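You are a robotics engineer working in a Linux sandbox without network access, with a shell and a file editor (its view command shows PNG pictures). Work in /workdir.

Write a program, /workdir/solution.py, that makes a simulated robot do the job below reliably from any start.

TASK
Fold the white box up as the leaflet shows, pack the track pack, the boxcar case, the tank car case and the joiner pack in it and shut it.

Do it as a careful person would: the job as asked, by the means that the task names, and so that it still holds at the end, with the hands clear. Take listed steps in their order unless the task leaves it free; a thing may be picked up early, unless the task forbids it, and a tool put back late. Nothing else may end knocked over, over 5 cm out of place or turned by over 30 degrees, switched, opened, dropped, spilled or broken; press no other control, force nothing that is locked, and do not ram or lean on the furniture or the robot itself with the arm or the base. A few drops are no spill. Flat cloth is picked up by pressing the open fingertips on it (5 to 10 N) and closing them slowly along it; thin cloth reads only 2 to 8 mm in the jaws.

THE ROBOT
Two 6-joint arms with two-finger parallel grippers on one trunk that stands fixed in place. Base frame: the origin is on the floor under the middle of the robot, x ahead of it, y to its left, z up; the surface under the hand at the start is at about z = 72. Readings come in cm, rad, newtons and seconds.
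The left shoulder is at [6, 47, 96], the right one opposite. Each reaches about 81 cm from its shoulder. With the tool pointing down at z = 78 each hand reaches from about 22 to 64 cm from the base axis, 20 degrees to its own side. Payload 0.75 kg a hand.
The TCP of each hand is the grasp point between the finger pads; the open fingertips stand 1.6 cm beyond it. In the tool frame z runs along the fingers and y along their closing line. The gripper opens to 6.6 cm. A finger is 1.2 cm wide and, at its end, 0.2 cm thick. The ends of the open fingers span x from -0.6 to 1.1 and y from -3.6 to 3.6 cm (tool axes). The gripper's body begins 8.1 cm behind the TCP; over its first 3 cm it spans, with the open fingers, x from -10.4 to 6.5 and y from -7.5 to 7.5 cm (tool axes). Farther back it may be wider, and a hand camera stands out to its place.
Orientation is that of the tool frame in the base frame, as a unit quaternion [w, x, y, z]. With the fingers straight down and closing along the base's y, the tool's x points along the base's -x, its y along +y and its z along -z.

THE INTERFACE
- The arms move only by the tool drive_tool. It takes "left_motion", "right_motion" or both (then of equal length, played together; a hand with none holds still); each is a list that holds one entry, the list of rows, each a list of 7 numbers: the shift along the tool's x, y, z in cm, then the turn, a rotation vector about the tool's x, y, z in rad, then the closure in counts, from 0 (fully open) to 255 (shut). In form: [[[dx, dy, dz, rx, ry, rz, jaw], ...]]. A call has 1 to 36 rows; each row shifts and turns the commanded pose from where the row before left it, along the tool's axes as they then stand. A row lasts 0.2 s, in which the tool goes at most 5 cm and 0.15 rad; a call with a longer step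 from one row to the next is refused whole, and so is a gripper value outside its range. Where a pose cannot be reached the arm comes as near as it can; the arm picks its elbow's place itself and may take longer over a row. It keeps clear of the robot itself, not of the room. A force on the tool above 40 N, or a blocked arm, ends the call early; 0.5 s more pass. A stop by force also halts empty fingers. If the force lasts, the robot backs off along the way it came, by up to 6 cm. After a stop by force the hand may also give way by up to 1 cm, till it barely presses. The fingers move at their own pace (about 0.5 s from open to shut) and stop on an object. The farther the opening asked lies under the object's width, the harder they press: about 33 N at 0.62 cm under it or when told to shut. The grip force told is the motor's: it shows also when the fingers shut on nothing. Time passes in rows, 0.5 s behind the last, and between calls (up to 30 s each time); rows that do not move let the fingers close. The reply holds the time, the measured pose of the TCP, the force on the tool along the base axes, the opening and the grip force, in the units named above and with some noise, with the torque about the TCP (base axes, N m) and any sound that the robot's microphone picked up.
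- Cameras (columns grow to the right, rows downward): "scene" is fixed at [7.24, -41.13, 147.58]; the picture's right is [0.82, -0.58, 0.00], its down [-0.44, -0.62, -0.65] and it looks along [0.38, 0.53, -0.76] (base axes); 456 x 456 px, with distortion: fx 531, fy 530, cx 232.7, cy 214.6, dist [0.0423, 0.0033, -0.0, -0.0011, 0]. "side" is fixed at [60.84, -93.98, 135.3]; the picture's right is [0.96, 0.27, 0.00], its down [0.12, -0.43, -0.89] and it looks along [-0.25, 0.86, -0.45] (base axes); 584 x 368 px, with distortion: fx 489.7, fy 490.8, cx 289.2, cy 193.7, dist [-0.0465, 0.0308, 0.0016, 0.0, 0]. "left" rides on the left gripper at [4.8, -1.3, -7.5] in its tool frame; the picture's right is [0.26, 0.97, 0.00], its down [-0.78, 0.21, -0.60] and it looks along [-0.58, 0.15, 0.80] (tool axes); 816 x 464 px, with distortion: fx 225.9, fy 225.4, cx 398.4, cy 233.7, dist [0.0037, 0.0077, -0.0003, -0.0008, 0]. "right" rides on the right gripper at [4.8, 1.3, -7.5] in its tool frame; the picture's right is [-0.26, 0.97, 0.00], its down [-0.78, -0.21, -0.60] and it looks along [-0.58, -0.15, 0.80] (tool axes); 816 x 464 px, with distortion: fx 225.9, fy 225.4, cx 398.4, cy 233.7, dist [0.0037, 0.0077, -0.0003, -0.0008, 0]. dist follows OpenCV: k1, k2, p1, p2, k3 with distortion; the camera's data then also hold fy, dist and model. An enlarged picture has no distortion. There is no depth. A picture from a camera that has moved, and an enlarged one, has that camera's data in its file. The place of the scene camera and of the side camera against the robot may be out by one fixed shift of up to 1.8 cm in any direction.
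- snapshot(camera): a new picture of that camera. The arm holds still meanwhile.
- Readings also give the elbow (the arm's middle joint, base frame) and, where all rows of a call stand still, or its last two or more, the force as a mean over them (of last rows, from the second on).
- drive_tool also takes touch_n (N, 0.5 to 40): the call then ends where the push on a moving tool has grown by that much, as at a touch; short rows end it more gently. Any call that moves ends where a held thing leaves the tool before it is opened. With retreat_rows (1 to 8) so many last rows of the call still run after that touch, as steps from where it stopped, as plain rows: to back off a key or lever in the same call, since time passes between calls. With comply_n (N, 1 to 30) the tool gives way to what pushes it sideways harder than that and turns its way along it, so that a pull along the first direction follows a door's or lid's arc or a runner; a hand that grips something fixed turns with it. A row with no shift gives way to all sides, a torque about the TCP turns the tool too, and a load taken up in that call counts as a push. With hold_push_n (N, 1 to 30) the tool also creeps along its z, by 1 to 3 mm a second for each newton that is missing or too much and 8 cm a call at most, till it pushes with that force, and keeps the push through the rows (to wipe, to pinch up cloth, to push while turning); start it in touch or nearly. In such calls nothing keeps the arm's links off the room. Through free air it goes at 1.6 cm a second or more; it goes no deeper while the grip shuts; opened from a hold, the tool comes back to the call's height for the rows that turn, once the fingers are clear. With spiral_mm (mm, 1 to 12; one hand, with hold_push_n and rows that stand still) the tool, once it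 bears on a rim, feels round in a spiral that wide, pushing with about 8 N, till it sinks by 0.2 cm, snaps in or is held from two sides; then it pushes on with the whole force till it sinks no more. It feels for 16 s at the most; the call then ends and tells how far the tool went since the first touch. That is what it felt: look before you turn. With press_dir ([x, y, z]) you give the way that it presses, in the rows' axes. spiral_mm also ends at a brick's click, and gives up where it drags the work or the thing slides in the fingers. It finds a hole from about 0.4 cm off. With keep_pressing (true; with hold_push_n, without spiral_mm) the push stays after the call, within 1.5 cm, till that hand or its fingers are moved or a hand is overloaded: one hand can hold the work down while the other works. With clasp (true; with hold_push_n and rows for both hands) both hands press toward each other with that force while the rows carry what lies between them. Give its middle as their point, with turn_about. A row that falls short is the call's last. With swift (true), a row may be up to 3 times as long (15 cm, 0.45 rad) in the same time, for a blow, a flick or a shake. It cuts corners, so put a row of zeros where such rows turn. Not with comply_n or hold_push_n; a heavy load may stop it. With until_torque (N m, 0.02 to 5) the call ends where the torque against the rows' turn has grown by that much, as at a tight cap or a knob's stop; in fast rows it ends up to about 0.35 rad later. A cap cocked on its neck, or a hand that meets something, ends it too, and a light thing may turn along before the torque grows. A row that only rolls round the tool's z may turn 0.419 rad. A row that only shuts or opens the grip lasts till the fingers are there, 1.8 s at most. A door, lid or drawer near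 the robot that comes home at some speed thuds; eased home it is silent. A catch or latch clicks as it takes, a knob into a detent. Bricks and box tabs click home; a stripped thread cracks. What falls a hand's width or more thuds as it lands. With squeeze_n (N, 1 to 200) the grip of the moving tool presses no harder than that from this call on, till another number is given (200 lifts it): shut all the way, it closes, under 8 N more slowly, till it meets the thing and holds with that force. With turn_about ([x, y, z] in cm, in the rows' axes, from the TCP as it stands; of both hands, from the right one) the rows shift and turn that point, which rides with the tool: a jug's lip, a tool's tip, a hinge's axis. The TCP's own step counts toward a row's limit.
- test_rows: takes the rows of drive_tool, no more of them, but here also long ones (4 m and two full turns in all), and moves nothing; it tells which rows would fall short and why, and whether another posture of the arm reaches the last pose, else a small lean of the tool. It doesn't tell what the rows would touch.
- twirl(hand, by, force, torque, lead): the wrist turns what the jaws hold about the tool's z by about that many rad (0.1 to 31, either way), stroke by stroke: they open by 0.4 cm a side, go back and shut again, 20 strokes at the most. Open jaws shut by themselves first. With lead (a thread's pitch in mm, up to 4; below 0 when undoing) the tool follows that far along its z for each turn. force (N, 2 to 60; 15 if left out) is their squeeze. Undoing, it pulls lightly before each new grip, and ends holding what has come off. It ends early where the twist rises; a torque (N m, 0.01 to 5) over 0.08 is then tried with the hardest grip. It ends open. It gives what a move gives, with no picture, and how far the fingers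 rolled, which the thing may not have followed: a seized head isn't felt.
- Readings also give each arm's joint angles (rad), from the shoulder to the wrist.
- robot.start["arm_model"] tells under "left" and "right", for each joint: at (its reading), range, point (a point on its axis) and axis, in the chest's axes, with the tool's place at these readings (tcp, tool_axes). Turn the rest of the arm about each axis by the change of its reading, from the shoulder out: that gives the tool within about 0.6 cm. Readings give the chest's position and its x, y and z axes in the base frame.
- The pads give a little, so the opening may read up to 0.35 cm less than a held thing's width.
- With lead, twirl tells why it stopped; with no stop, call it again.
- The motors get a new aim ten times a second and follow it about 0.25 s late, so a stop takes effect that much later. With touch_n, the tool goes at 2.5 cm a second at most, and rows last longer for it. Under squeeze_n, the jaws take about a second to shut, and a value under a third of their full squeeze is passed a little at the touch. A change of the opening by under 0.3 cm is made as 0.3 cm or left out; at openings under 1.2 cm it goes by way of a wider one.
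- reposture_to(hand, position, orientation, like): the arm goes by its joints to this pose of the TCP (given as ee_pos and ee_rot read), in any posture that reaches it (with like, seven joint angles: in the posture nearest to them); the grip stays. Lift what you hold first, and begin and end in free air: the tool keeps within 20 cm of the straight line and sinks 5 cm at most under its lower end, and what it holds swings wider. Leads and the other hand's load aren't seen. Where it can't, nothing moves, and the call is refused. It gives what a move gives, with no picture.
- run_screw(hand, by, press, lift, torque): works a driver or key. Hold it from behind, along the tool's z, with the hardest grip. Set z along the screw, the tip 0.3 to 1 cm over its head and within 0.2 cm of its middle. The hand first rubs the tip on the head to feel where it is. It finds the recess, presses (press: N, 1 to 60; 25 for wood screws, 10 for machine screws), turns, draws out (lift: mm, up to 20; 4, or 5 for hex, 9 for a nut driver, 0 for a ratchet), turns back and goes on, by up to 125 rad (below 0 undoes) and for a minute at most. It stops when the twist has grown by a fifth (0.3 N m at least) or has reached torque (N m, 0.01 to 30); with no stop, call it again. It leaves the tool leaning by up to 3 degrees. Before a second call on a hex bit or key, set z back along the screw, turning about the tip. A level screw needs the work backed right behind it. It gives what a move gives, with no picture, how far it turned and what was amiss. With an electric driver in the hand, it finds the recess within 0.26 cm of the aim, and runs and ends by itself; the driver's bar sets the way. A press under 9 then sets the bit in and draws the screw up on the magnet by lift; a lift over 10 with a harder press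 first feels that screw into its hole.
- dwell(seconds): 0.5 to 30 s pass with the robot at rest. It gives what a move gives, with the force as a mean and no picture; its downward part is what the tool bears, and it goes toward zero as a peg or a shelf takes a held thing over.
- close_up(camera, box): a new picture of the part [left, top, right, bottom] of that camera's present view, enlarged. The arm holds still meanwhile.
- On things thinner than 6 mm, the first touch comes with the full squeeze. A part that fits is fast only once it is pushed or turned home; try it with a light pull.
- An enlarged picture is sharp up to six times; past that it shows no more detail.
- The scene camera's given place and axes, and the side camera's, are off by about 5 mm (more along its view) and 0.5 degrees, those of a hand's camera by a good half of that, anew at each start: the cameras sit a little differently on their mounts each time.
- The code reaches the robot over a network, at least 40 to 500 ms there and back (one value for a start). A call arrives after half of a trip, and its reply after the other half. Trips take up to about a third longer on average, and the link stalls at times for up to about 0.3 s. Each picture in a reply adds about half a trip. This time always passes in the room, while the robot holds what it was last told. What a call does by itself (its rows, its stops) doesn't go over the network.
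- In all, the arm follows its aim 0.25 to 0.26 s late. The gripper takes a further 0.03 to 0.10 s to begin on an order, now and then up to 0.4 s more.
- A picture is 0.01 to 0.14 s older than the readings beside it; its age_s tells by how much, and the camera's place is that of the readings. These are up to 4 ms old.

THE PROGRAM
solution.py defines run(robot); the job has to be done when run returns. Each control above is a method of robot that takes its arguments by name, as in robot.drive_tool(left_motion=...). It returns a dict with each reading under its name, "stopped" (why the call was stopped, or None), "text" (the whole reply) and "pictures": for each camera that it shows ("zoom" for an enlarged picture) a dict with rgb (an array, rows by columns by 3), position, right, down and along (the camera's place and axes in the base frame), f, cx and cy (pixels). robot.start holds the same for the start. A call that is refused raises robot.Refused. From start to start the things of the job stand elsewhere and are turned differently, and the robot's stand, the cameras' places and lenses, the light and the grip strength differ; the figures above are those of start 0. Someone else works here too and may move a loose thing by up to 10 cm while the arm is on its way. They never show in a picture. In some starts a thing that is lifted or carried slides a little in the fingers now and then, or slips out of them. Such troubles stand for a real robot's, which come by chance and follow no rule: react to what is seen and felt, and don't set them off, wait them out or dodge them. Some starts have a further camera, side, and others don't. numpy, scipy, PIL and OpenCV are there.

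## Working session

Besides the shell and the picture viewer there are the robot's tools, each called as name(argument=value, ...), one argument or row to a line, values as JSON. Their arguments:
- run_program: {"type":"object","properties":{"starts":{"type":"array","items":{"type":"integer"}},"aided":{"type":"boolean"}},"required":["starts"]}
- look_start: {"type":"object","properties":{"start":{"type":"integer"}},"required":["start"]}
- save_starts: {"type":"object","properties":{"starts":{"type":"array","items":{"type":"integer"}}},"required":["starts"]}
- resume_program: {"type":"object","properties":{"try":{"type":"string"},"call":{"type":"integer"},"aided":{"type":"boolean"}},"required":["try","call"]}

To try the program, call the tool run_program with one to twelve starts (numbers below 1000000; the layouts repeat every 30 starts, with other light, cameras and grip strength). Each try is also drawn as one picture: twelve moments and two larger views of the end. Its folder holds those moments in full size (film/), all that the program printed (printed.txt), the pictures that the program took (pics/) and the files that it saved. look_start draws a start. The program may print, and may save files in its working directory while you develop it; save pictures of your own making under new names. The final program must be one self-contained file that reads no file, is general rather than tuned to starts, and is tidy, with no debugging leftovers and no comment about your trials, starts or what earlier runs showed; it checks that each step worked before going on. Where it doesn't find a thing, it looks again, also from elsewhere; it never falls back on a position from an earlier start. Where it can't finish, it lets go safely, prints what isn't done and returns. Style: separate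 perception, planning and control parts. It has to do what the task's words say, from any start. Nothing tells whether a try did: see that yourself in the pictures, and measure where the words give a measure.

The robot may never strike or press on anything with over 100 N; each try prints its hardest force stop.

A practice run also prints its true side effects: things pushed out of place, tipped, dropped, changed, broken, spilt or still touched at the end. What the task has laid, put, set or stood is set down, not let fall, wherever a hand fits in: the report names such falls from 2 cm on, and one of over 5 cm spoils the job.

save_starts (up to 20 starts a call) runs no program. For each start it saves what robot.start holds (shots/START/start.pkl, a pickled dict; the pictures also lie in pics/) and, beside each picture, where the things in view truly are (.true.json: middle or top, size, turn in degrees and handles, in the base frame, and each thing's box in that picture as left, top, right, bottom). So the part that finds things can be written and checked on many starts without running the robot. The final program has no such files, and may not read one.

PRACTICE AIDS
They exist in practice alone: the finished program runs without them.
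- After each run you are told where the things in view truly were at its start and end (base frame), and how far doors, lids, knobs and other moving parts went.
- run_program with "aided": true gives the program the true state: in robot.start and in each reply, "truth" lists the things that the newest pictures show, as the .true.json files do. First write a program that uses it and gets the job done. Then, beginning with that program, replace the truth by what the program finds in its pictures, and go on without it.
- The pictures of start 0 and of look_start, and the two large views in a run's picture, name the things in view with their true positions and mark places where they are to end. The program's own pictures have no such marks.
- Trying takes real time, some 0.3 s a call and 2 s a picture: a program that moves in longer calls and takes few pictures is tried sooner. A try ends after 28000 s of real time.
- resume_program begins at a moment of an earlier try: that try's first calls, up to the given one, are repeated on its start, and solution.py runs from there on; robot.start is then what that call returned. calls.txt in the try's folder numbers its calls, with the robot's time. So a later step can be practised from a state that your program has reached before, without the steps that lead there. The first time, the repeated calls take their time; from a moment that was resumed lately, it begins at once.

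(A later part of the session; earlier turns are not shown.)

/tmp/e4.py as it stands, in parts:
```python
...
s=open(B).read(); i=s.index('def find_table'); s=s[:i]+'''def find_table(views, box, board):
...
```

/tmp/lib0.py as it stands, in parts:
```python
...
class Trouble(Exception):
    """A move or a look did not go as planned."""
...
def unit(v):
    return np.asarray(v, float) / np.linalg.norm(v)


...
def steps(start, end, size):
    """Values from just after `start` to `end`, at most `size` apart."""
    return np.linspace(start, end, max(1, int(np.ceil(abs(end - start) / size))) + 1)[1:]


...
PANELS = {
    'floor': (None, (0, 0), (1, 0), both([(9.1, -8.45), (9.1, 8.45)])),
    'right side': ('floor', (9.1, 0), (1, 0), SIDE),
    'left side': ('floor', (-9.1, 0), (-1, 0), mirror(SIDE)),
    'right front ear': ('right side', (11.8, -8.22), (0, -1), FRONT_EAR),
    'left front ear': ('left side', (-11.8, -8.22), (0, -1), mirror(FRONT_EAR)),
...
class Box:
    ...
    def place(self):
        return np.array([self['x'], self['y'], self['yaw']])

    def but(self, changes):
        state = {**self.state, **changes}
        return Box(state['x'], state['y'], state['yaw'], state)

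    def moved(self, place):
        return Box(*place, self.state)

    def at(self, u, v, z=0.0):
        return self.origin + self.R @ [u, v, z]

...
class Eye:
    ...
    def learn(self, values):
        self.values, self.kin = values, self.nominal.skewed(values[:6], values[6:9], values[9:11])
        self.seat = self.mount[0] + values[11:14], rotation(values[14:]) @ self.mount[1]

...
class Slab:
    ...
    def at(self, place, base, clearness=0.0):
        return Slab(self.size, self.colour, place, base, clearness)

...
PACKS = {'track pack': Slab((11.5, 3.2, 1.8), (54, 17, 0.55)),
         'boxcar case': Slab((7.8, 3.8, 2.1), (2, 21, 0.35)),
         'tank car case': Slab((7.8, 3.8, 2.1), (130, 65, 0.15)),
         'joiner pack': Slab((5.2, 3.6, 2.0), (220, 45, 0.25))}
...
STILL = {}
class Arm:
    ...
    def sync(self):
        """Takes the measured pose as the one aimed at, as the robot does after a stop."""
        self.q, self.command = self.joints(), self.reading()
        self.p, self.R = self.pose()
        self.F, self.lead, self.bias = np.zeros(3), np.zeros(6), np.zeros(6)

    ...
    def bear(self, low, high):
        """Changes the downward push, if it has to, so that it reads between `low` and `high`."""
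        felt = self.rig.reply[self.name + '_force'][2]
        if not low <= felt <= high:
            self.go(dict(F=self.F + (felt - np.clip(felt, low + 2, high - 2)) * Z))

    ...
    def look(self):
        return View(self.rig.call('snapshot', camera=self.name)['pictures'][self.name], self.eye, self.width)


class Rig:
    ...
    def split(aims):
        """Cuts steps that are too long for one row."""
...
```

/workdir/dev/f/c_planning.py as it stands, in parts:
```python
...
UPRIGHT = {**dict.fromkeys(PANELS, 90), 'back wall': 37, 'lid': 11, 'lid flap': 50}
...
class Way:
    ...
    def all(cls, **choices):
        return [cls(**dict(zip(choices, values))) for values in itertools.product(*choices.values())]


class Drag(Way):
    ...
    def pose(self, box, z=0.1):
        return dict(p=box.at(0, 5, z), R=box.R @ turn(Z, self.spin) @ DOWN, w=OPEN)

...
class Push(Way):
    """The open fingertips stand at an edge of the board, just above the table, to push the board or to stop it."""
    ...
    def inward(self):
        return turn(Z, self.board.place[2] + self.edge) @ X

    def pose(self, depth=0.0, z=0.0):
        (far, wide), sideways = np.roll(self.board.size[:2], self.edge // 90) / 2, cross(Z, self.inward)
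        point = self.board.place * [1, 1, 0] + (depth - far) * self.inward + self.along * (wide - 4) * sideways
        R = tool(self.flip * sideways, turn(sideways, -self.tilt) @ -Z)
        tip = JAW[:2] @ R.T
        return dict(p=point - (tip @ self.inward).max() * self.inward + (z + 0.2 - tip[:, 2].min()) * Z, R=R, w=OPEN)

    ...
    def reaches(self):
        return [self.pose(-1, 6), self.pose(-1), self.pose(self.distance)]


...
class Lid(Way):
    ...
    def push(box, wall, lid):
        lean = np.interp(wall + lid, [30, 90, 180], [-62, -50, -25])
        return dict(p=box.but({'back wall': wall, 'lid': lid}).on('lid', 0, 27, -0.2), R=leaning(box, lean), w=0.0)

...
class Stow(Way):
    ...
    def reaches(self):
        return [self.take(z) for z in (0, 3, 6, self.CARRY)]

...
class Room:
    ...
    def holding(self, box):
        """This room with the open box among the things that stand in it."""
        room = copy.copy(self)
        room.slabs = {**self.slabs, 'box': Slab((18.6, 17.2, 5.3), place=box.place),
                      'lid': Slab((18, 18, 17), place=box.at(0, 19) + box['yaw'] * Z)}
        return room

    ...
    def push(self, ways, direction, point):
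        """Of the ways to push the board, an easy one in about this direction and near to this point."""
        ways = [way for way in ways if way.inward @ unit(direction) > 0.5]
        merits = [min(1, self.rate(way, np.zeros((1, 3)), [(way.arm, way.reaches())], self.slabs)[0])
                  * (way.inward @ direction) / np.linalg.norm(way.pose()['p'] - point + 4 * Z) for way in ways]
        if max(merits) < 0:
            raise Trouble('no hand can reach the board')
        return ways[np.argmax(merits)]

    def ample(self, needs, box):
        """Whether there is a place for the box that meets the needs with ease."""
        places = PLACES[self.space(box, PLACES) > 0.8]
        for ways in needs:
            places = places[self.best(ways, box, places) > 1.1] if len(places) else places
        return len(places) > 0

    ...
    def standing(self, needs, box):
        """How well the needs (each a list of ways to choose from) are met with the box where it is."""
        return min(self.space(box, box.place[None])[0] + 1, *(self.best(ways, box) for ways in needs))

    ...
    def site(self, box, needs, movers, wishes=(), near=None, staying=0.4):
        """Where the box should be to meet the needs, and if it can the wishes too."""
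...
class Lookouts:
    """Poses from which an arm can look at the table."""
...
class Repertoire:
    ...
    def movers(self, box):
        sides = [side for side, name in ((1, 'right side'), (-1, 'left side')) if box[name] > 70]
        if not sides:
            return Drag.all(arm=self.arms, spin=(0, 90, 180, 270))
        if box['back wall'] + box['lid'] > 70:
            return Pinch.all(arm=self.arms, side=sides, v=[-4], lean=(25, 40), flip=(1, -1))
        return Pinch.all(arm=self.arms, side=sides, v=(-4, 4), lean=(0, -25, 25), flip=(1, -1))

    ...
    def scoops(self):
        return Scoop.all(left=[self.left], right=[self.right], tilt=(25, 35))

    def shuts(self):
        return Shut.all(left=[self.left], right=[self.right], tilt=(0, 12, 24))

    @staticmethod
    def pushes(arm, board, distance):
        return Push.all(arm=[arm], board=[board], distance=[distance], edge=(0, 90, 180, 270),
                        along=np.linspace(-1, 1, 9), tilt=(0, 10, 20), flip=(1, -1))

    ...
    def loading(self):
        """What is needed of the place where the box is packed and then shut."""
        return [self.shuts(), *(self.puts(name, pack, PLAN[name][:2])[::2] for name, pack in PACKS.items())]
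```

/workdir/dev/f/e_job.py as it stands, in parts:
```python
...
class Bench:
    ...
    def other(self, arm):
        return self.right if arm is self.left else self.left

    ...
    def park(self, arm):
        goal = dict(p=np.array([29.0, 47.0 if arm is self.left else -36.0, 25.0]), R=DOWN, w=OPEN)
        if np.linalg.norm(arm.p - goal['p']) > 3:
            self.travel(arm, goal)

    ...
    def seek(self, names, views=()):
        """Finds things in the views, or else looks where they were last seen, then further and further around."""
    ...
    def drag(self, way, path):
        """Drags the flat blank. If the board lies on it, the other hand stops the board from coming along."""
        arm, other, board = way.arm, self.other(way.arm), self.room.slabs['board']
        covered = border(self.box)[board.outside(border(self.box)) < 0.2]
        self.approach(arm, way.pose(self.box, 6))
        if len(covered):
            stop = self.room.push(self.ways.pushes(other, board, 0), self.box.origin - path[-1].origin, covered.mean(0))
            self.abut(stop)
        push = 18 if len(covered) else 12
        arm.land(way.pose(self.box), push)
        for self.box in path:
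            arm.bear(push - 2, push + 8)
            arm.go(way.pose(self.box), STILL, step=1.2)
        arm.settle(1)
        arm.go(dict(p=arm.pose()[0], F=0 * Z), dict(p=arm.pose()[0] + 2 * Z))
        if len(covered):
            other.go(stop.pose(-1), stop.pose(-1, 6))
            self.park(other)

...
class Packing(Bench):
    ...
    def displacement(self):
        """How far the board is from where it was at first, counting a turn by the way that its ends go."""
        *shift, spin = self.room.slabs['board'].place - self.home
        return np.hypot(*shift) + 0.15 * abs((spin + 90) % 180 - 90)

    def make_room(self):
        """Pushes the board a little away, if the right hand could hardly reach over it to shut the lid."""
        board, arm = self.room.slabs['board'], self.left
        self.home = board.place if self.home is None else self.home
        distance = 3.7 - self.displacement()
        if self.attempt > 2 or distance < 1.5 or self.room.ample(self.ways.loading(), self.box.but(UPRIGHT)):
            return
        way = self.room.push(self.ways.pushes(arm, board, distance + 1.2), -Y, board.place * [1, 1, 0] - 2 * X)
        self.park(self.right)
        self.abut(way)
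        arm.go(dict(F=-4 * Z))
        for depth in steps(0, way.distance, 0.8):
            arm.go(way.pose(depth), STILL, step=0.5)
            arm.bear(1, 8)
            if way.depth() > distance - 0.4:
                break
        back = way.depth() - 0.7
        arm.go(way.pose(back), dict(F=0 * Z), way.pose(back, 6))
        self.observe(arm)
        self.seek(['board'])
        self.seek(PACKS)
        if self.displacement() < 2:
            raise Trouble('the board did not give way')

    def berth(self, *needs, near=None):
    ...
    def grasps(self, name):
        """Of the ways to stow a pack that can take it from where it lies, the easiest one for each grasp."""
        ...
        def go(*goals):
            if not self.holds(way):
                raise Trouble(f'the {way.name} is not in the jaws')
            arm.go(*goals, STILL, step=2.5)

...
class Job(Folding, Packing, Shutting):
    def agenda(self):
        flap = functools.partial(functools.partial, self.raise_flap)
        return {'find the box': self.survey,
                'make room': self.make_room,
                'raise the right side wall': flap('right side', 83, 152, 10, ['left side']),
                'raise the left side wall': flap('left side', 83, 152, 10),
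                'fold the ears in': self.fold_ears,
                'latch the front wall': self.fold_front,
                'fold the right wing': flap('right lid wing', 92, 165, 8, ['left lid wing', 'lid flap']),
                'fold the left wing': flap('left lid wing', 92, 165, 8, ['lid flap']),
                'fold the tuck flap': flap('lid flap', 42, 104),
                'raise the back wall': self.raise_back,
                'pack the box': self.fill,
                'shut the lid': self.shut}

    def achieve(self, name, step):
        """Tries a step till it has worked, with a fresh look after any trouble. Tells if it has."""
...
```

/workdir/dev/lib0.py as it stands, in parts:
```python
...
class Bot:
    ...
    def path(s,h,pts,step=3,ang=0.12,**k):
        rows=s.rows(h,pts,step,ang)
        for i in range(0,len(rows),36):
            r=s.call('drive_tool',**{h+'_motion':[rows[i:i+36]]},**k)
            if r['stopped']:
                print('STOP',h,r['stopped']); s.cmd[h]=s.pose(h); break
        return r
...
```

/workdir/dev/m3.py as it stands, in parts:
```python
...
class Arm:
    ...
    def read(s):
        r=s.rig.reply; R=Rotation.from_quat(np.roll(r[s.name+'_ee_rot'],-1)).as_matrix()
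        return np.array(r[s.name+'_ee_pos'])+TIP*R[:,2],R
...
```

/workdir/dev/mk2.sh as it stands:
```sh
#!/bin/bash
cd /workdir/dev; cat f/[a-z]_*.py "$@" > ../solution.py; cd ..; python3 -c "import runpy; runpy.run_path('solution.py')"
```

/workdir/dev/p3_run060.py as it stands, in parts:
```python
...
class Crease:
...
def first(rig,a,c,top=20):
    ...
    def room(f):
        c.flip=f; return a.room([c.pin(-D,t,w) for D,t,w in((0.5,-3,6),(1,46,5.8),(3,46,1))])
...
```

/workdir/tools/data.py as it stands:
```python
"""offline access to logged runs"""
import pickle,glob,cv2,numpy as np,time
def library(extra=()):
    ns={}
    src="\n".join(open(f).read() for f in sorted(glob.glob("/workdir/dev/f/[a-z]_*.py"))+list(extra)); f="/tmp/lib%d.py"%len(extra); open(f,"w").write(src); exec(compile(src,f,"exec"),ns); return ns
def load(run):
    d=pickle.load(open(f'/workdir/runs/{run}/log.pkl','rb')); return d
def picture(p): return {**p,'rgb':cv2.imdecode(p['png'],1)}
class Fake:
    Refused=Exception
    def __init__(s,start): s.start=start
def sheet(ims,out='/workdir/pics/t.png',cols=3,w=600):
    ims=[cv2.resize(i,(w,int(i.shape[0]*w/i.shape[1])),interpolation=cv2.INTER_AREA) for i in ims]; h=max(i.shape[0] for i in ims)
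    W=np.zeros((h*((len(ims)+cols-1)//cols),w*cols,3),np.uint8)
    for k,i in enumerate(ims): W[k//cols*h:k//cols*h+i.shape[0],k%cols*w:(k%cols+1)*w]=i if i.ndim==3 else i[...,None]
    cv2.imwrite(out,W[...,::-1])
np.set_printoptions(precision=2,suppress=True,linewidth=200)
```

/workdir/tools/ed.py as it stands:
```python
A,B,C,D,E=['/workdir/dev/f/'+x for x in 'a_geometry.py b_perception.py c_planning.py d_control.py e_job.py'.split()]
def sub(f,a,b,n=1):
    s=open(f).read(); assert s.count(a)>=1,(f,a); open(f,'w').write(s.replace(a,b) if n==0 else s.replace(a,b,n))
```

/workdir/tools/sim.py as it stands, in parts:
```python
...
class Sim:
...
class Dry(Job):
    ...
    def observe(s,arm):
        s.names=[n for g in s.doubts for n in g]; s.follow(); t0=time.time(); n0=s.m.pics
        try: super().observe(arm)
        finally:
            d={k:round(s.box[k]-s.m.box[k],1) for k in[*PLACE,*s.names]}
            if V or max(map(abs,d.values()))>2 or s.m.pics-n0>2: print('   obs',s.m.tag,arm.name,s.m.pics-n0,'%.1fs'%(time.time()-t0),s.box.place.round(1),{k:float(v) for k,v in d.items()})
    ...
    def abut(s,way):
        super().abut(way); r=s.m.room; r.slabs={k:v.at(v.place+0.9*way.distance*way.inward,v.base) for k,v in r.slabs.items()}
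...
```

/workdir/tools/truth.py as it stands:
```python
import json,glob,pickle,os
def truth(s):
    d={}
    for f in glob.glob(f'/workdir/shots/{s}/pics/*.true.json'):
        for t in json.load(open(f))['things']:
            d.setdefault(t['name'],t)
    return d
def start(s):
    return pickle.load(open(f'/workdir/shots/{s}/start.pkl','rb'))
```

```bash
cd /workdir; python3 - <<'EOF'
import sys; sys.path.insert(0,'tools')
from ed import *
sub(E,"""        for self.box in path:
            arm.bear(push - 2, push + 8)
            arm.go(way.pose(self.box), STILL, step=1.2)
""","""        for box in path:
            self.box = box
            arm.bear(push - 2, push + 8)
            arm.go(way.pose(box), STILL, step=1.2)
""")
# board
sub(E,'''    def make_room(self):
        """Pushes the board a little away, if the right hand could hardly reach over it to shut the lid."""
        board, arm = self.room.slabs['board'], self.left
        self.home = board.place if self.home is None else self.home
        distance = 3.7 - self.displacement()
        if self.attempt > 2 or distance < 1.5 or self.room.ample(self.ways.loading(), self.box.but(UPRIGHT)):
            return
        way = self.room.push(self.ways.pushes(arm, board, distance + 1.2), -Y, board.place * [1, 1, 0] - 2 * X)
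        self.park(self.right)
        self.abut(way)
        arm.go(dict(F=-4 * Z))
        for depth in steps(0, way.distance, 0.8):
            arm.go(way.pose(depth), STILL, step=0.5)
            arm.bear(1, 8)
            if way.depth() > distance - 0.4:
                break
        back = way.depth() - 0.7
        arm.go(way.pose(back), dict(F=0 * Z), way.pose(back, 6))
        self.observe(arm)
        self.seek(['board'])
        self.seek(PACKS)
        if self.displacement() < 2:
            raise Trouble('the board did not give way')
''','''    def shove(self, way, distance):
        """Pushes the board along the table, and looks where it has got to."""
        arm = way.arm
        self.park(self.other(arm))
        self.abut(way)
        arm.go(dict(F=-4 * Z))
        for depth in steps(0, way.distance, 0.8):
            arm.go(way.pose(depth), STILL, step=0.5)
            arm.bear(1, 8)
            if way.depth() > distance - 0.4:
                break
        back = way.depth() - 0.7
        arm.go(way.pose(back), dict(F=0 * Z), way.pose(back, 6))
        self.observe(arm)
        self.seek(['board'])

    def make_room(self):
        """Pushes the board a little away, if the right hand could hardly reach over it to shut the lid."""
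        board = self.room.slabs['board']
        self.home = board.place if self.home is None else self.home
        distance = 3.7 - self.displacement()
        if self.attempt > 2 or distance < 1.5 or self.room.ample(self.ways.loading(), self.box.but(UPRIGHT)):
            return
        ways = self.ways.pushes([self.left], board, distance + 1.2)
        self.shove(self.room.push(ways, -Y, board.place * [1, 1, 0] - 2 * X), distance)
        self.seek(PACKS)
        if self.displacement() < 2:
            raise Trouble('the board did not give way')

    def restore_board(self):
        """Pushes the board part of the way back, if the work has taken it far from where it was at first."""
        self.seek(['board'])
        for _ in range(3):
            board = self.room.slabs['board']
            way_back = (self.home - board.place) * [1, 1, 0]
            if np.linalg.norm(way_back) < 4.3:
                return
            ways = self.ways.pushes(self.arms, board, 3.5)
            self.shove(self.room.holding(self.box).push(ways, way_back, board.place * [1, 1, 0]), 2.3)
        raise Trouble('the board does not go back')
''')
sub(E,"self.ways.pushes(other, board, 0), self.box.origin - path[-1].origin, covered.mean(0))",
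      "self.ways.pushes([other], board, 0), way_back, covered.mean(0))")
sub(E,"""        if len(covered):
            stop =""","""        if len(covered):
            way_back = self.box.origin - path[-1].origin
            stop =""")
sub(C,"""    def pushes(arm, board, distance):
        return Push.all(arm=[arm],""","""    def pushes(arms, board, distance):
        return Push.all(arm=arms,""")
sub(C,"[(way.arm, way.reaches())], self.slabs)[0])","[(way.arm, way.reaches())], ['board', *PACKS])[0])")
sub(E,"""                'shut the lid': self.shut}""","""                'shut the lid': self.shut,
                'put the board back': self.restore_board}""")
EOF
OMP_NUM_THREADS=1 python3 tools/laid.py $(ls runs | grep 068_); cat tools/sim.py
```

```text
start101 track r  30   0 spot [-5.  0.] off [0.4 0. ] est-true [-0.   0.3] final [-4.8  0.2] 1
start101 boxca l -30   0 spot [ 0.  -2.3] off [ 0.1 -1.3] est-true [-0.   0.2] final [-1.  -3.8] 4
start101 tank  l -30   0 spot [ 5.1 -2.4] off [-0.9 -0.5] est-true [-0.   0.3] final [ 4.2 -2.9] 3
start101 joine l  30   0 spot [2.4 4.5] off [0.1 0.4] est-true [-0.1  0.1] final [2.5 4.9] 1
start104 track r  30   0 spot [-5.  0.] off [0.7 0.4] est-true [0.2 0.1] final [-4.6  0.6] -2
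start104 boxca r  30   0 spot [ 0.4 -2.3] off [0.1 0.2] est-true [0.  0.1] final [-1.2 -1.6] -2
start104 tank  r  30   0 spot [ 5.4 -2.4] off [-1.2 -0. ] est-true [ 0.  -0.1] final [ 4.3 -2.4] -5
start104 joine l  15   0 spot [2.4 5.2] off [ 0.2 -0.5] est-true [-0.1 -0. ] final [2.6 4.6] 0
start111 track r  15   0 spot [-5.  0.] off [ 0.3 -0.1] est-true [-0. -0.] final [-4.8 -0.1] 1
start111 tank  r  15  -8 spot [ 4.9 -2.4] off [-0.3  0.3] est-true [0.  0.3] final [ 5. -2.] 1
start111 joine l  30   0 spot [2.4 5. ] off [ 0.1 -0. ] est-true [0.  0.1] final [2.5 5. ] 0
start111 boxca r  30   0 spot [-0.2 -2.4] off [ 0.2 -0.2] est-true [-0.2  0.2] final [ 0.1 -2.5] 0
start112 track r  30   0 spot [-5.  0.] off [ 0.4 -0.1] est-true [0.  0.1] final [-5.1 -0.8] 4
start112 boxca r  30   0 spot [ 0.  -2.4] off [ 0.2 -0.2] est-true [0.1 0.3] final [-1.3 -3.4] 3
start112 tank  l -30   0 spot [ 5.3 -2.4] off [-1.1 -0.8] est-true [-0.1  0.1] final [ 4.1 -3.3] 5
start112 joine l  30   0 spot [2.4 4.5] off [-0.1  0.6] est-true [0.1 0.1] final [2.4 5.1] -1
start113 track r  15   0 spot [-5.  0.] off [ 0.2 -0. ] est-true [0.1 0.1] final [-4.9  0. ] 0
start113 boxca r  15   0 spot [-0.1 -2.3] off [ 0. -0.] est-true [0.1 0.3] final [-1.1 -2.1] -3
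start113 tank  r  30   0 spot [ 4.9 -2.4] off [-0.4 -0.2] est-true [-0.1  0.2] final [ 4.5 -2.5] -2
start113 joine r  30   0 spot [2.4 4.9] off [0.1 0.3] est-true [-0.1  0.2] final [2.5 5.2] -2
start114 track r   0   0 spot [-5.  0.] off [ 0.  -0.1] est-true [-0.   0.1] final [-5.3  0.2] -2
start114 boxca r  15 -15 spot [-0.2 -2.4] off [0.1 0.1] est-true [-0.1  0.1] final [-1.6 -1.7] -5
start114 tank  r  15   0 spot [ 5.  -2.4] off [-0.6  0. ] est-true [-0.1  0.1] final [ 4.4 -2.3] -1
start114 joine r  30   0 spot [2.4 5.2] off [ 0.  -0.2] est-true [-0.2  0.1] final [2.4 5. ] -1
start116 track r  15   0 spot [-5.  0.] off [ 0.2 -0. ] est-true [0.1 0.1] final [-5.  0.] -1
start116 tank  r  15   0 spot [ 4.9 -2.3] off [-0.3  0.2] est-true [-0.1  0.1] final [ 6.  -1.7] 8
start116 boxca r  30   8 spot [-0.5 -2.4] off [0.6 0.2] est-true [-0.2  0.2] final [ 0.1 -2.1] 1
start116 joine r  30   0 spot [2.4 5.3] off [ 0.1 -0. ] est-true [-0.   0.2] final [2.5 5.2] -1
start119 track r  30   0 spot [-5.  0.] off [0.5 0.4] est-true [-0.  0.] final [-5.   0.4] 1
start119 boxca r  30   0 spot [ 0.3 -2.3] off [ 0.4 -0.1] est-true [-0.2 -0. ] final [-1.1 -2.6] 4
start119 tank  l -30   0 spot [ 5.4 -2.4] off [-1.5 -0.5] est-true [ 0.  -0.1] final [ 3.9 -2.8] 4
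start119 joine l  15   0 spot [2.4 4.5] off [0.3 0.3] est-true [ 0.1 -0.1] final [2.7 4.8] 0
_start91 track r  15   0 spot [-5.  0.] off [0.3 0.2] est-true [-0.2  0. ] final [-4.8  0.1] 0
_start91 boxca r  30   0 spot [-0.2 -2.4] off [0.3 0.3] est-true [-0.1 -0. ] final [-1.3 -1.9] 0
_start91 tank  r  15   0 spot [ 5.1 -2.4] off [-0.6  0.3] est-true [-0.1  0.1] final [ 4.3 -2.1] -1
_start91 tank  r  15   0 spot [ 5.  -2.4] off [-0.5  0.3] est-true [-0.1  0.1] final [ 4.3 -2.1] -1
_start91 joine r  30  -8 spot [2.4 5.1] off [ 0.  -0.1] est-true [-0.1 -0. ] final [2.4 5. ] 0
_start93 track r  30   0 spot [-5.  0.] off [0.4 0.1] est-true [0.  0.2] final [-5.2  0.2] 2
_start93 boxca l -15   0 spot [ 0.1 -2.4] off [-0.1 -0.2] est-true [-0.1  0.1] final [-1.5 -2.9] 2
_start93 tank  l -30   0 spot [ 4.9 -2.4] off [-0.7 -0.5] est-true [-0.1  0.1] final [ 4.2 -2.8] 2
_start93 joine l  30   0 spot [2.4 4.5] off [0.  0.5] est-true [0.1 0.1] final [2.5 5.1] 1
"""rendering dry run: perfect (skewed) arms, the box follows the program's belief with noise"""
import sys,os,traceback; sys.path.insert(0,'/workdir/tools'); sys.path.insert(0,'/workdir/dev')
from data import *
from truth import start
from scipy.spatial import ConvexHull
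L=library(); globals().update(L)
ROOMS=pickle.load(open('/workdir/dev/rooms.pkl','rb'))
L['FRICTION'][:]=0
Arm.aim=lambda self,q,F: self.nominal.forward(q)
Arm.bear=lambda *a:None
class Refused(Exception): pass
COL={'joiner pack':(50,90,190),'tank car case':(50,150,70),'boxcar case':(190,50,45),'track pack':(230,200,40),'board':(200,150,100)}
def hulls(w):
    jaw=JAW+[0,w/2,0]; inner=jaw*[1,0,1]+[0,w/2,0]
    a=np.r_[jaw,inner]; return [ConvexHull(x).equations for x in (a,a*[1,-1,1],BODY[:10],BODY[10:])]
def surface(box):
    pts=[]
    for name,(_,_,_,o) in PANELS.items():
        pts.append(np.array([box.on(name,*p) for p in CELLS[name]]))
    return np.concatenate(pts+[border(box)])
CELLS={}
for k,name in enumerate(PANELS):
    g=grid(np.arange(-15,15,1.0),np.arange(-20,35,1.0)); CELLS[name]=g[View.pick(PANEL_MAP,g*20+800)==k]
    if not len(CELLS[name]): CELLS[name]=np.array([PANELS[name][1]])
class Sim:
    Refused=Refused
    def __init__(s,n):
        s.rng=np.random.default_rng(n); s.start=start(n%30); r=ROOMS[n%30]; leaf=r['leaf'].copy()
        if n%30 in(12,17): leaf=np.array([r['box'][0]+25,25,0])
        edge=r['edge'] if 37<leaf[0]-r['edge']<45 else leaf[0]-41
        s.room=Room(edge,r['wall'] if r['wall']>60 else 75,leaf); s.room.slabs={'board':BOARD.at(r['board'],0),**{k:PACKS[k].at(p,0.6) for k,p in r['packs'].items()}}
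        s.box=Box(*r['box']); s.r={k:v for k,v in s.start.items() if k not in('pictures','arm_model')}; s.r['text']=''; s.r['stopped']=None
        s.eyes={a.name:a.eye for a in Rig(Fake(s.start)).arms}; s.q={a.name:a.joints() for a in Rig(Fake(s.start)).arms}
        for e in s.eyes.values(): e.learn(s.rng.normal(size=17)*Eye.SPREAD*0.5)
        s.held={}; s.calls=s.pics=0; s.travelling=False; s.tag=''; s.warned=set(); s.worst={}; s.shots=[]
    def warn(s,kind,msg):
        if (s.tag,kind) not in s.warned or (kind in('hands','room','box') and msg[1]<s.worst[s.tag,kind]-0.5): s.warned.add((s.tag,kind)); s.worst[s.tag,kind]=msg[1]; print('   !!',s.tag,kind,*msg)
    def links(s,h):
        p,R,pts,_=s.eyes[h].kin.chain(s.q[h]); t=np.linspace(0,1,8)[:,None]
        return np.r_[pts[1]+(pts[2]-pts[1])*t,pts[2]+(pts[3]-pts[2])*t,pts[3]+(p-12*R[:,2]-pts[3])*t], p+hand_points(s.r[h+'_grip_width'])@R.T
    def put(s,h,p,R):
        e=s.eyes[h]; q=e.nominal.inverse(p-TABLE+1.6*R[:,2],R)
        if e.nominal.margin(q)<-0.05: s.warn('reach',(h,p)); return
        s.q[h]=q; s.r[h+'_ee_pos']=list(p); s.r[h+'_ee_rot']=list(np.roll(Rotation.from_matrix(R).as_quat(),1))
    def check(s,h):
        links,hand=s.links(h); o='left' if h=='right' else 'right'; l2,h2=s.links(o)
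        g=s.room.gaps(hand,list(PACKS)+['board'] if not s.travelling else list(s.held.get(h,[])[:1])).min()
        if g<0.1: s.warn('room',(h,round(g,1),hand[0].round()))
        g=s.room.gaps(links,s.room.slabs).min()
        if g<3: s.warn('links-room',(h,round(g,1)))
        d=np.linalg.norm(links[:,None]-l2,axis=2).min()
        if d<9: s.warn('links',(h,round(d,1)))
        p,R=s.eyes[h].kin.forward(s.q[h]); H=hulls(s.r[h+'_grip_width'])
        loc=(h2-p)@R; d=min((loc@E[:,:3].T+E[:,3]).max(1).min() for E in H)
        if d<0.15: s.warn('hands',(h,round(d,1),s.travelling,s.job.box.local(p).round(),R[:,0].round(1)))
        if s.travelling:
            loc=(s.surf-p)@R; d=min((loc@E[:,:3].T+E[:,3]).max(1).min() for E in H)
            if d<0.3: s.warn('box',(h,round(d,1),p.round()))
    def drive_tool(s,**k):
        s.calls+=1; n=max(len(k.get(h+'_motion',[[]])[0]) for h in('left','right')); assert 1<=n<=36
        if s.travelling: s.surf=surface(s.job.box)
        for i in range(n):
          for h in('left','right'):
            if h+'_motion' not in k: continue
            row=k[h+'_motion'][0][i]
            if np.linalg.norm(row[:3])>5 or (np.linalg.norm(row[3:6])>0.15): raise Refused('step %s'%row)
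            p=np.array(s.r[h+'_ee_pos']); R=Rotation.from_quat(np.roll(s.r[h+'_ee_rot'],-1)).as_matrix()
            s.put(h,p+R@row[:3],R@rotation(row[3:6])); w=6.59*(1-row[6]/255); p,R=s.eyes[h].kin.forward(s.q[h])
            if h in s.held:
                name,width,dp,dR=s.held[h]; c=p+R@dp; s.room.slabs[name]=PACKS[name].at(np.r_[c[:2],heading((R@dR)[:,0])],c[2])
                if w>width+0.2:
                    del s.held[h]
                    s.inbox=getattr(s,'inbox',{}); s.inbox.pop(name,0)
                    if np.abs(s.box.local(c)[:2]).max()<9: base=0.16; s.inbox[name]=s.box.local(c),heading((R@dR)[:,0])-s.box['yaw']
                    else: base=0.6*(s.room.slabs['board'].outside(c)<0)
                    if abs(c[2]-base)>0.4: s.warn('drop',(name,c))
                    s.room.slabs[name]=PACKS[name].at(s.room.slabs[name].place,base)
                else: w=width
            else:
                for name in PACKS:
                    place,base=s.room.slabs[name].place,s.room.slabs[name].base
                    if abs(w-1)<0.05 and np.linalg.norm(p-np.r_[place[:2],s.room.slabs[name].top])<1.6 and p[2]<s.room.slabs[name].top+0.4: s.room.slabs[name]=PACKS[name].at(np.r_[p[:2],place[2]],base); continue
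                    if np.linalg.norm(p-np.r_[place[:2],base+0.8])<0.8:
                        width=np.abs(R[:,1]@turn(Z,place[2]))[:2]@PACKS[name].size[:2]; width=min(PACKS[name].size[:2],key=lambda a:abs(a-width))
                        if w<width: s.held[h]=name,width,(np.r_[place[:2],base]-p)@R,R.T@turn(Z,place[2]); w=width
            s.r[h+'_grip_width']=round(w,2)
            if i%2==0: s.check(h)
        s.r['t']+=0.8+0.2*n
        return dict(s.r)
    def reposture_to(s,hand,position,orientation,**k):
        s.put(hand,np.array(position),Rotation.from_quat(np.roll(orientation,-1)).as_matrix()); return dict(s.r)
    def dwell(s,seconds): s.r['t']+=seconds; s.calls+=1; return dict(s.r)
    def snapshot(s,camera):
        s.pics+=1; s.r['t']+=0.4; e=s.eyes[camera]; pic=dict(s.start['pictures'][camera]); pos,ax=e.camera(s.q[camera])
        u,v=np.meshgrid(np.arange(816.),np.arange(464.)); x,y=(u-pic['cx'])/pic['f'],(v-pic['cy'])/pic['fy']; pic['dist']=np.zeros(5)
        rays=(np.stack([x,y,0*x+1],-1)@ax.T).astype(np.float32); t=np.where(rays[...,2]<-0.01,-pos[2]/np.minimum(rays[...,2],-0.01),1e4); g=pos+t[...,None]*rays
        img=np.where((g[...,0]>s.room.edge)&(g[...,1]<s.room.wall)&(t<1e4),150.,np.where(np.abs(g[...,1]-s.room.wall)<0.7,100,np.where(g[...,1]>s.room.wall,160,110)))[...,None]*np.array([1,1,1.]); depth=t+0.05
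        def poly(pts,col):
            d=(pts-pos)@ax; out=[]
            for a,b in zip(d,np.roll(d,-1,0)):
                if a[2]>0.5: out.append(a)
                if (a[2]>0.5)!=(b[2]>0.5): out.append(a+(b-a)*(0.5-a[2])/(b[2]-a[2]))
            if len(out)<3: return
            d=np.array(out); px=np.c_[pic['cx']+pic['f']*d[:,0]/d[:,2],pic['cy']+pic['fy']*d[:,1]/d[:,2]]
            m=np.zeros((464*2,816*2),np.uint8); cv2.fillPoly(m,[np.round((px*2+0.5)*16).astype(np.int32)],255,shift=4); m=cv2.resize(m,(816,464),interpolation=cv2.INTER_AREA); i=np.nonzero(m)
            n=unit(np.cross(pts-pts[0],np.roll(pts,-1,0)-pts[0]).sum(0)); n*=np.sign(n@(pos-pts[0])); tt=((pts[0]-pos)@n)/np.minimum(rays[i]@n,-1e-4)
            ok=tt<depth[i]+0.02; i=tuple(a[ok] for a in i); a=m[i][:,None]/255; a=np.where(np.abs(img[i]-np.array(col)*(0.68+0.32*max(n[2],-0.5))).max(1,keepdims=True)<3,1,a)
            img[i]=img[i]*(1-a)+a*np.array(col)*(0.68+0.32*max(n[2],-0.5)+0.03*n[0]); depth[i]=np.where(a[:,0]>0.5,tt[ok],depth[i])
        for name,(_,_,_,o) in PANELS.items(): poly(np.array([s.box.on(name,*p) for p in o]),(235,230,220))
        for name,(_,_,_,o) in PANELS.items():
            for a,b in zip(o,o[1:]+o[:1]):
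                k=np.linalg.norm(BORDER_POINT[:,:2]-(np.array(a)+b)/2,axis=1)+9*(BORDER_PANEL!=list(PANELS).index(name))
                if RIM[k.argmin()] and abs(s.box.frame(name)[0][2,2])<0.95: poly(np.array([s.box.on(name,*a,-0.08),s.box.on(name,*b,-0.08),s.box.on(name,*b,0.08),s.box.on(name,*a,0.08)]),(130,95,60))
        lf=s.room.leaflet; poly(np.array([lf.at(0,-21,0),lf.at(0,21,0),lf.at(13,21,26),lf.at(13,-21,26)]),(300,300,300))
        for name,sl in s.room.slabs.items():
            place,base=sl.place,sl.base
            a,b,c=PACKS.get(name,BOARD).size; B=Box(*place); cs=[(a/2,b/2),(-a/2,b/2),(-a/2,-b/2),(a/2,-b/2)]
            for c0,c1 in zip(cs,cs[1:]+cs[:1]): poly(np.array([B.at(*c0,base),B.at(*c1,base),B.at(*c1,base+c),B.at(*c0,base+c)]),COL[name])
            poly(np.array([B.at(*p,base+c) for p in cs]),COL[name])
        p,R=e.kin.forward(s.q[camera])
        for side in(1,-1):
            d=(p+((FINGER+[0,s.r[camera+'_grip_width']/2,0])*[1,side,1])@R.T-pos)@ax; d[:,2]=np.maximum(d[:,2],0.01)
            cv2.fillConvexPoly(img,cv2.convexHull(np.c_[pic['cx']+pic['f']*(d[:,0]/d[:,2]).clip(-9,9),pic['cy']+pic['fy']*(d[:,1]/d[:,2]).clip(-9,9)].astype(np.int32)),(25,25,25))
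        pic['rgb']=(img+s.rng.normal(size=(464,816,1))*2).clip(0,255).astype(np.uint8); p,R=e.nominal.forward(s.q[camera]); A=R@e.mount[1]
        pic.update(position=p+R@e.mount[0]+TABLE,right=A[:,0],down=A[:,1],along=A[:,2]); s.shots=s.shots[-5:]+[pic['rgb']]
        return dict(pictures={camera:pic},text='',stopped=None)
class Dry(Job):
    def __init__(s,m): super().__init__(m); s.m=m; m.job=s
    def follow(s):
        m=s.m; b=s.box
        m.box=b.but({**{k:b[k]+m.rng.normal()*d for k,d in zip(PLACE,(0.3,0.3,1))},**{k:b[k]+m.rng.normal()*1.5 for k in s.names}})
        for name,(c,yaw) in getattr(m,'inbox',{}).items(): m.room.slabs[name]=PACKS[name].at(np.r_[m.box.at(*c)[:2],yaw+m.box['yaw']],0.16)
    def observe(s,arm):
        s.names=[n for g in s.doubts for n in g]; s.follow(); t0=time.time(); n0=s.m.pics
        try: super().observe(arm)
        finally:
            d={k:round(s.box[k]-s.m.box[k],1) for k in[*PLACE,*s.names]}
            if V or max(map(abs,d.values()))>2 or s.m.pics-n0>2: print('   obs',s.m.tag,arm.name,s.m.pics-n0,'%.1fs'%(time.time()-t0),s.box.place.round(1),{k:float(v) for k,v in d.items()})
    def travel(s,arm,goal):
        s.m.travelling=True
        try: super().travel(arm,goal)
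        finally: s.m.travelling=False
    def map_room(s,views):
        super().map_room(views); r,t=s.room,s.m.room
        if abs(r.edge-t.edge)>1 or abs(r.wall-t.wall)>2 or np.abs(r.leaflet.place-t.leaflet.place).max()>3: print('   room',len(views),r.edge,t.edge,r.wall,t.wall,r.leaflet.place,t.leaflet.place)
    def abut(s,way):
        super().abut(way); r=s.m.room; r.slabs={k:v.at(v.place+0.9*way.distance*way.inward,v.base) for k,v in r.slabs.items()}
    def lift_edge(s,way): super().lift_edge(way); return True
    def latch(s,way,box): s.rig.clicks=2; super().latch(way,box)
    def carry(s,way,end):
        s.m.tag='carry '+way.name
        if V or end.base!=FLOOR: print('   carry' if end.base==FLOOR else '   RELAY',way.name[:5],way.arm.name,way.lean,way.roll,round(way.limit,1),*((round(s.room.fitness(way,s.box),1),way.spot) if end.base==FLOOR else (way.pack.place.round(),end.place.round(),end.base)))
        super().carry(way,end)
    def rock(s,*a): r=super().rock(*a); return r+8*(r>78)
    def shift(s,place):
        if V: print('   shift',s.box.place.round(1),place)
        super().shift(place)
def wrap(name):
    f=getattr(Job,name)
    def g(s,*a):
        s.m.tag=name+str(a[0] if a else ''); t0,c0=s.m.r['t'],time.time()
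        try: return f(s,*a)
        except Trouble: 
            if V: traceback.print_exc(limit=-2)
            s.m.fails=getattr(s.m,'fails',0)+1
            if s.m.fails>2: traceback.print_exc(limit=-2); raise SystemExit
            raise
        finally:
            if V: print(s.m.tag,'robot %.0f cpu %.0f'%(s.m.r['t']-t0,time.time()-c0),s.box and s.box.place.round(1),flush=True)
    setattr(Dry,name,g)
for name in 'survey make_room raise_flap fold_ears fold_front raise_back fill shut'.split(): wrap(name)
if __name__=='__main__':
    V='-v' in sys.argv
    for n in map(int,[a for a in sys.argv[1:] if a!='-v']):
        m=Sim(n); t0=time.time(); print('LAYOUT',n,flush=True)
        try: print('undone',Dry(m).work(),'robot %.0f calls %d pics %d cpu %.0f'%(m.r['t'],m.calls,m.pics,time.time()-t0),flush=True)
        except SystemExit: sheet(m.shots)
        except Exception: traceback.print_exc(limit=-4); sheet(m.shots) if m.shots else 0
```

```bash
cd /workdir; nproc; dev/mk2.sh; awk 'length>120{print FILENAME": "FNR}' dev/f/*.py; grep -n "def library" -A12 tools/data.py
```

```text
2
3:def library(extra=()):
4-    ns={}
5-    src="\n".join(open(f).read() for f in sorted(glob.glob("/workdir/dev/f/[a-z]_*.py"))+list(extra)); f="/tmp/lib%d.py"%len(extra); open(f,"w").write(src); exec(compile(src,f,"exec"),ns); return ns
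6-def load(run):
7-    d=pickle.load(open(f'/workdir/runs/{run}/log.pkl','rb')); return d
8-def picture(p): return {**p,'rgb':cv2.imdecode(p['png'],1)}
9-class Fake:
10-    Refused=Exception
11-    def __init__(s,start): s.start=start
12-def sheet(ims,out='/workdir/pics/t.png',cols=3,w=600):
13-    ims=[cv2.resize(i,(w,int(i.shape[0]*w/i.shape[1])),interpolation=cv2.INTER_AREA) for i in ims]; h=max(i.shape[0] for i in ims)
14-    W=np.zeros((h*((len(ims)+cols-1)//cols),w*cols,3),np.uint8)
15-    for k,i in enumerate(ims): W[k//cols*h:k//cols*h+i.shape[0],k%cols*w:(k%cols+1)*w]=i if i.ndim==3 else i[...,None]
```

```bash
cd /workdir; cat > tools/simend.py <<'EOF'
"""mock from the packing on, with shutting and restoring the board"""
import sys; sys.argv,args=sys.argv[:1],sys.argv[1:]
src=open('/workdir/tools/sim.py').read().split("if __name__==")[0]; exec(compile(src,'sim','exec'))
V='-v' in args
def abut(s,way):
    Job.abut(s,way); r=s.m.room; b=r.slabs['board']; r.slabs['board']=b.at(b.place+0.7*way.distance*way.inward,0); print('   abut',way.arm.name,way.inward.round(1),way.pose()['p'].round(1),way.tilt)
Dry.abut=abut
for n in map(int,[a for a in args if a!='-v']):
    m=Sim(n); j=Dry(m); t0=time.time(); print('LAYOUT',n,flush=True)
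    for a in j.arms: a.eye.learn(m.eyes[a.name].values); a.eye.grey=np.full(3,150.); a.sync(); j.samples[a]=a.look()
    j.room=copy.deepcopy(m.room); j.lookouts={a:Lookouts(a,j.room) for a in j.arms}; j.views=[1]
    box=m.box.but({**{k:90 for k in PANELS if 'side' in k or 'ear' in k or k in('front wall','wall top','inner wall')},'right lid wing':99,'left lid wing':99,'lid flap':50})
    home=j.room.slabs['board'].place.copy()
    if not j.room.ample(j.ways.loading(),box.but(UPRIGHT)):
        for r in m.room,j.room: r.slabs={k:v.at(v.place-3.5*Y,v.base) for k,v in r.slabs.items()}
        print('   made room')
    j.box=m.box=box.moved(j.room.site(box,[j.ways.scoops(),*j.ways.loading()],j.ways.movers(box),(setattr(j,'box',box.moved((35,30,0))),[j.grasps(k) for k in PACKS])[1])).but({'back wall':37,'lid':11})
    if V: print('   box',j.box.place)
    try:
        print(j.achieve('fill',j.fill),'shut %.1f'%j.room.standing([j.ways.shuts()],j.box),'scoop %.1f'%j.room.standing([j.ways.scoops()],j.box.but({'back wall':0,'lid':0})),j.box.place.round(),{k[0][:2]+k[1][:3]:v for k,v in j.tries.items()},'robot %.0f cpu %.0f'%(m.r['t'],time.time()-t0),flush=True)
        print(j.achieve('shut',j.shut),flush=True); m.tag='restore'
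        j.home=j.room.slabs['board'].place+4.8*unit(np.array([m.rng.normal()*0.4,1,0]))
        print(j.achieve('restore',j.restore_board),(j.home-m.room.slabs['board'].place).round(1),'robot %.0f cpu %.0f'%(m.r['t'],time.time()-t0),flush=True)
    except SystemExit: sheet(m.shots)
    except Exception: traceback.print_exc(limit=-2)
EOF
export OMP_NUM_THREADS=1; (python3 tools/simend.py 14 22 11 16 > /tmp/a.txt 2>&1 & python3 tools/simend.py 29 3 17 21 > /tmp/b.txt 2>&1; wait); cat /tmp/a.txt /tmp/b.txt
```

```text
LAYOUT 14
   made room
   RELAY tank  right 0 8 1.2 [48. -8. 67.] [ 46.  -4. 112.] 0.6
True shut 0.7 scoop 0.1 [32. 13.  9.] {'trsto': 1, 'bosto': 1, 'tarel': 1, 'tasto': 1, 'josto': 1} robot 292 cpu 41
True
   abut right [0.3 1.  0. ] [ 42.7 -14.2   0.2] 0
True [-0.8  2.5  0. ] robot 448 cpu 46
LAYOUT 22
   made room
   RELAY tank  right -15 0 2.3 [ 49. -11.  68.] [ 44.  -6. 136.] 0.6
   RELAY joine right -30 8 1.3 [ 62. -15.  66.] [55.  0. 43.] 0.0
True shut 1.1 scoop 0.2 [41. 10. 20.] {'trsto': 1, 'bosto': 1, 'tarel': 1, 'tasto': 1, 'jorel': 1, 'josto': 1} robot 360 cpu 39
True
   abut right [0.3 1.  0. ] [ 49.8 -19.3   0.2] 0
True [1.4 2.  0. ] robot 517 cpu 44
LAYOUT 11
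   made room
   RELAY joine right -30 0 2.2 [ 31. -11. -71.] [  31.  -10. -161.] 0.6
True shut 1.3 scoop -0.2 [29. 12. -4.] {'trsto': 1, 'bosto': 1, 'tasto': 1, 'jorel': 1, 'josto': 1} robot 335 cpu 37
   obs shut left 2 2.4s [29.9 12.5 -4.1] {'x': 0.0, 'y': 0.0, 'yaw': -0.0, 'back wall': 1.1, 'lid': -4.4}
Trying to shut: the lid does not stay shut
Trying to shut: the lid does not stay shut
True
   abut right [-0.4  0.9  0. ] [ 43.6 -13.4   0.2] 0
True [-1.1  2.1  0. ] robot 708 cpu 53
LAYOUT 16
   made room
   RELAY tank  right 15 0 2.3 [ 48. -10. -94.] [  43.   -8. -229.] 0.6
   RELAY joine right -30 -15 0.4 [ 63. -10.  84.] [42. -6. 16.] 0.6
True shut 1.5 scoop 2.4 [41.  9.  3.] {'trsto': 1, 'bosto': 1, 'tarel': 1, 'tasto': 1, 'jorel': 1, 'josto': 1} robot 336 cpu 53
   obs shut left 2 2.8s [41.1  8.7  1.7] {'x': -0.2, 'y': 0.1, 'yaw': -0.0, 'back wall': 1.5, 'lid': -2.5}
Trying to shut: the lid does not stay shut
True
   abut right [-0.  1.  0.] [ 52.2 -17.4   0.2] 0
True [3.1 1.3 0. ] robot 604 cpu 64
LAYOUT 29
   made room
   RELAY track right 15 0 1.6 [40. -8. 49.] [ 36. -20. -41.] 0.0
   RELAY tank  right 15 0 2.3 [ 45. -13.  43.] [ 43.  -8. -70.] 0.6
True shut 0.8 scoop 0.3 [34. 14. 11.] {'trrel': 1, 'trsto': 1, 'bosto': 1, 'tarel': 1, 'tasto': 1, 'josto': 1} robot 339 cpu 50
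True
   abut right [-0.7  0.7  0. ] [ 52.5 -19.8   0.2] 0
True [-0.1  2.7  0. ] robot 489 cpu 55
LAYOUT 3
   made room
   RELAY tank  right -52 0 2.0 [41. -7. 77.] [ 40.  -8. 122.] 0.6
   RELAY joine right -52 0 2.0 [54. -9. 75.] [42. -6. 30.] 0.6
True shut 1.3 scoop 1.6 [35. 12. 10.] {'trsto': 1, 'bosto': 1, 'tarel': 1, 'tasto': 1, 'jorel': 1, 'josto': 1} robot 390 cpu 38
   obs shut left 2 2.1s [35.2 13.3  8.6] {'x': -0.1, 'y': 0.0, 'yaw': 0.0, 'back wall': -7.6, 'lid': 4.4}
Trying to shut: the lid does not stay shut
Trying to shut: the lid does not stay shut
True
   abut right [0.2 1.  0. ] [ 42.8 -15.5   0.2] 0
True [2.1 1.7 0. ] robot 844 cpu 55
LAYOUT 17
   made room
   RELAY boxca right -15 0 1.8 [ 55. -22.  10.] [ 40.  -9. -58.] 0.0
   RELAY tank  right -15 0 2.3 [ 54. -15.   3.] [ 40.  -9. -65.] 0.0
   RELAY joine right 30 -8 1.1 [52. -1.  1.] [40. -4. 24.] 0.0
True shut 1.9 scoop 1.9 [39. 10. 10.] {'trsto': 1, 'borel': 1, 'bosto': 1, 'tarel': 1, 'tasto': 1, 'jorel': 1, 'josto': 1} robot 384 cpu 40
   obs shut left 2 3.2s [38.9  9.8  9.9] {'x': 0.1, 'y': -0.0, 'yaw': 0.0, 'back wall': 0.3, 'lid': 2.3}
True
   abut right [-0.1  1.   0. ] [ 55.  -25.9   0.2] 0
True [1.8 2.1 0. ] robot 540 cpu 46
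LAYOUT 21
   RELAY tank  right -15 15 0.9 [ 52.  -6. -68.] [ 46.  -6. -45.] 0.6
   RELAY boxca left -52 0 0.4 [ 58.  -3. -61.] [ 55.  12. -83.] 0.0
   RELAY joine right -45 0 2.1 [ 39. -12. -70.] [  40.   -9. -160.] 0.6
True shut 2.0 scoop 1.9 [38. 10. 11.] {'trsto': 1, 'tarel': 1, 'borel': 1, 'bosto': 1, 'tasto': 1, 'jorel': 1, 'josto': 1} robot 410 cpu 47
True
   abut right [-0.4  0.9  0. ] [ 52.2 -14.3   0.2] 0
True [2.6 2.3 0. ] robot 567 cpu 53
```

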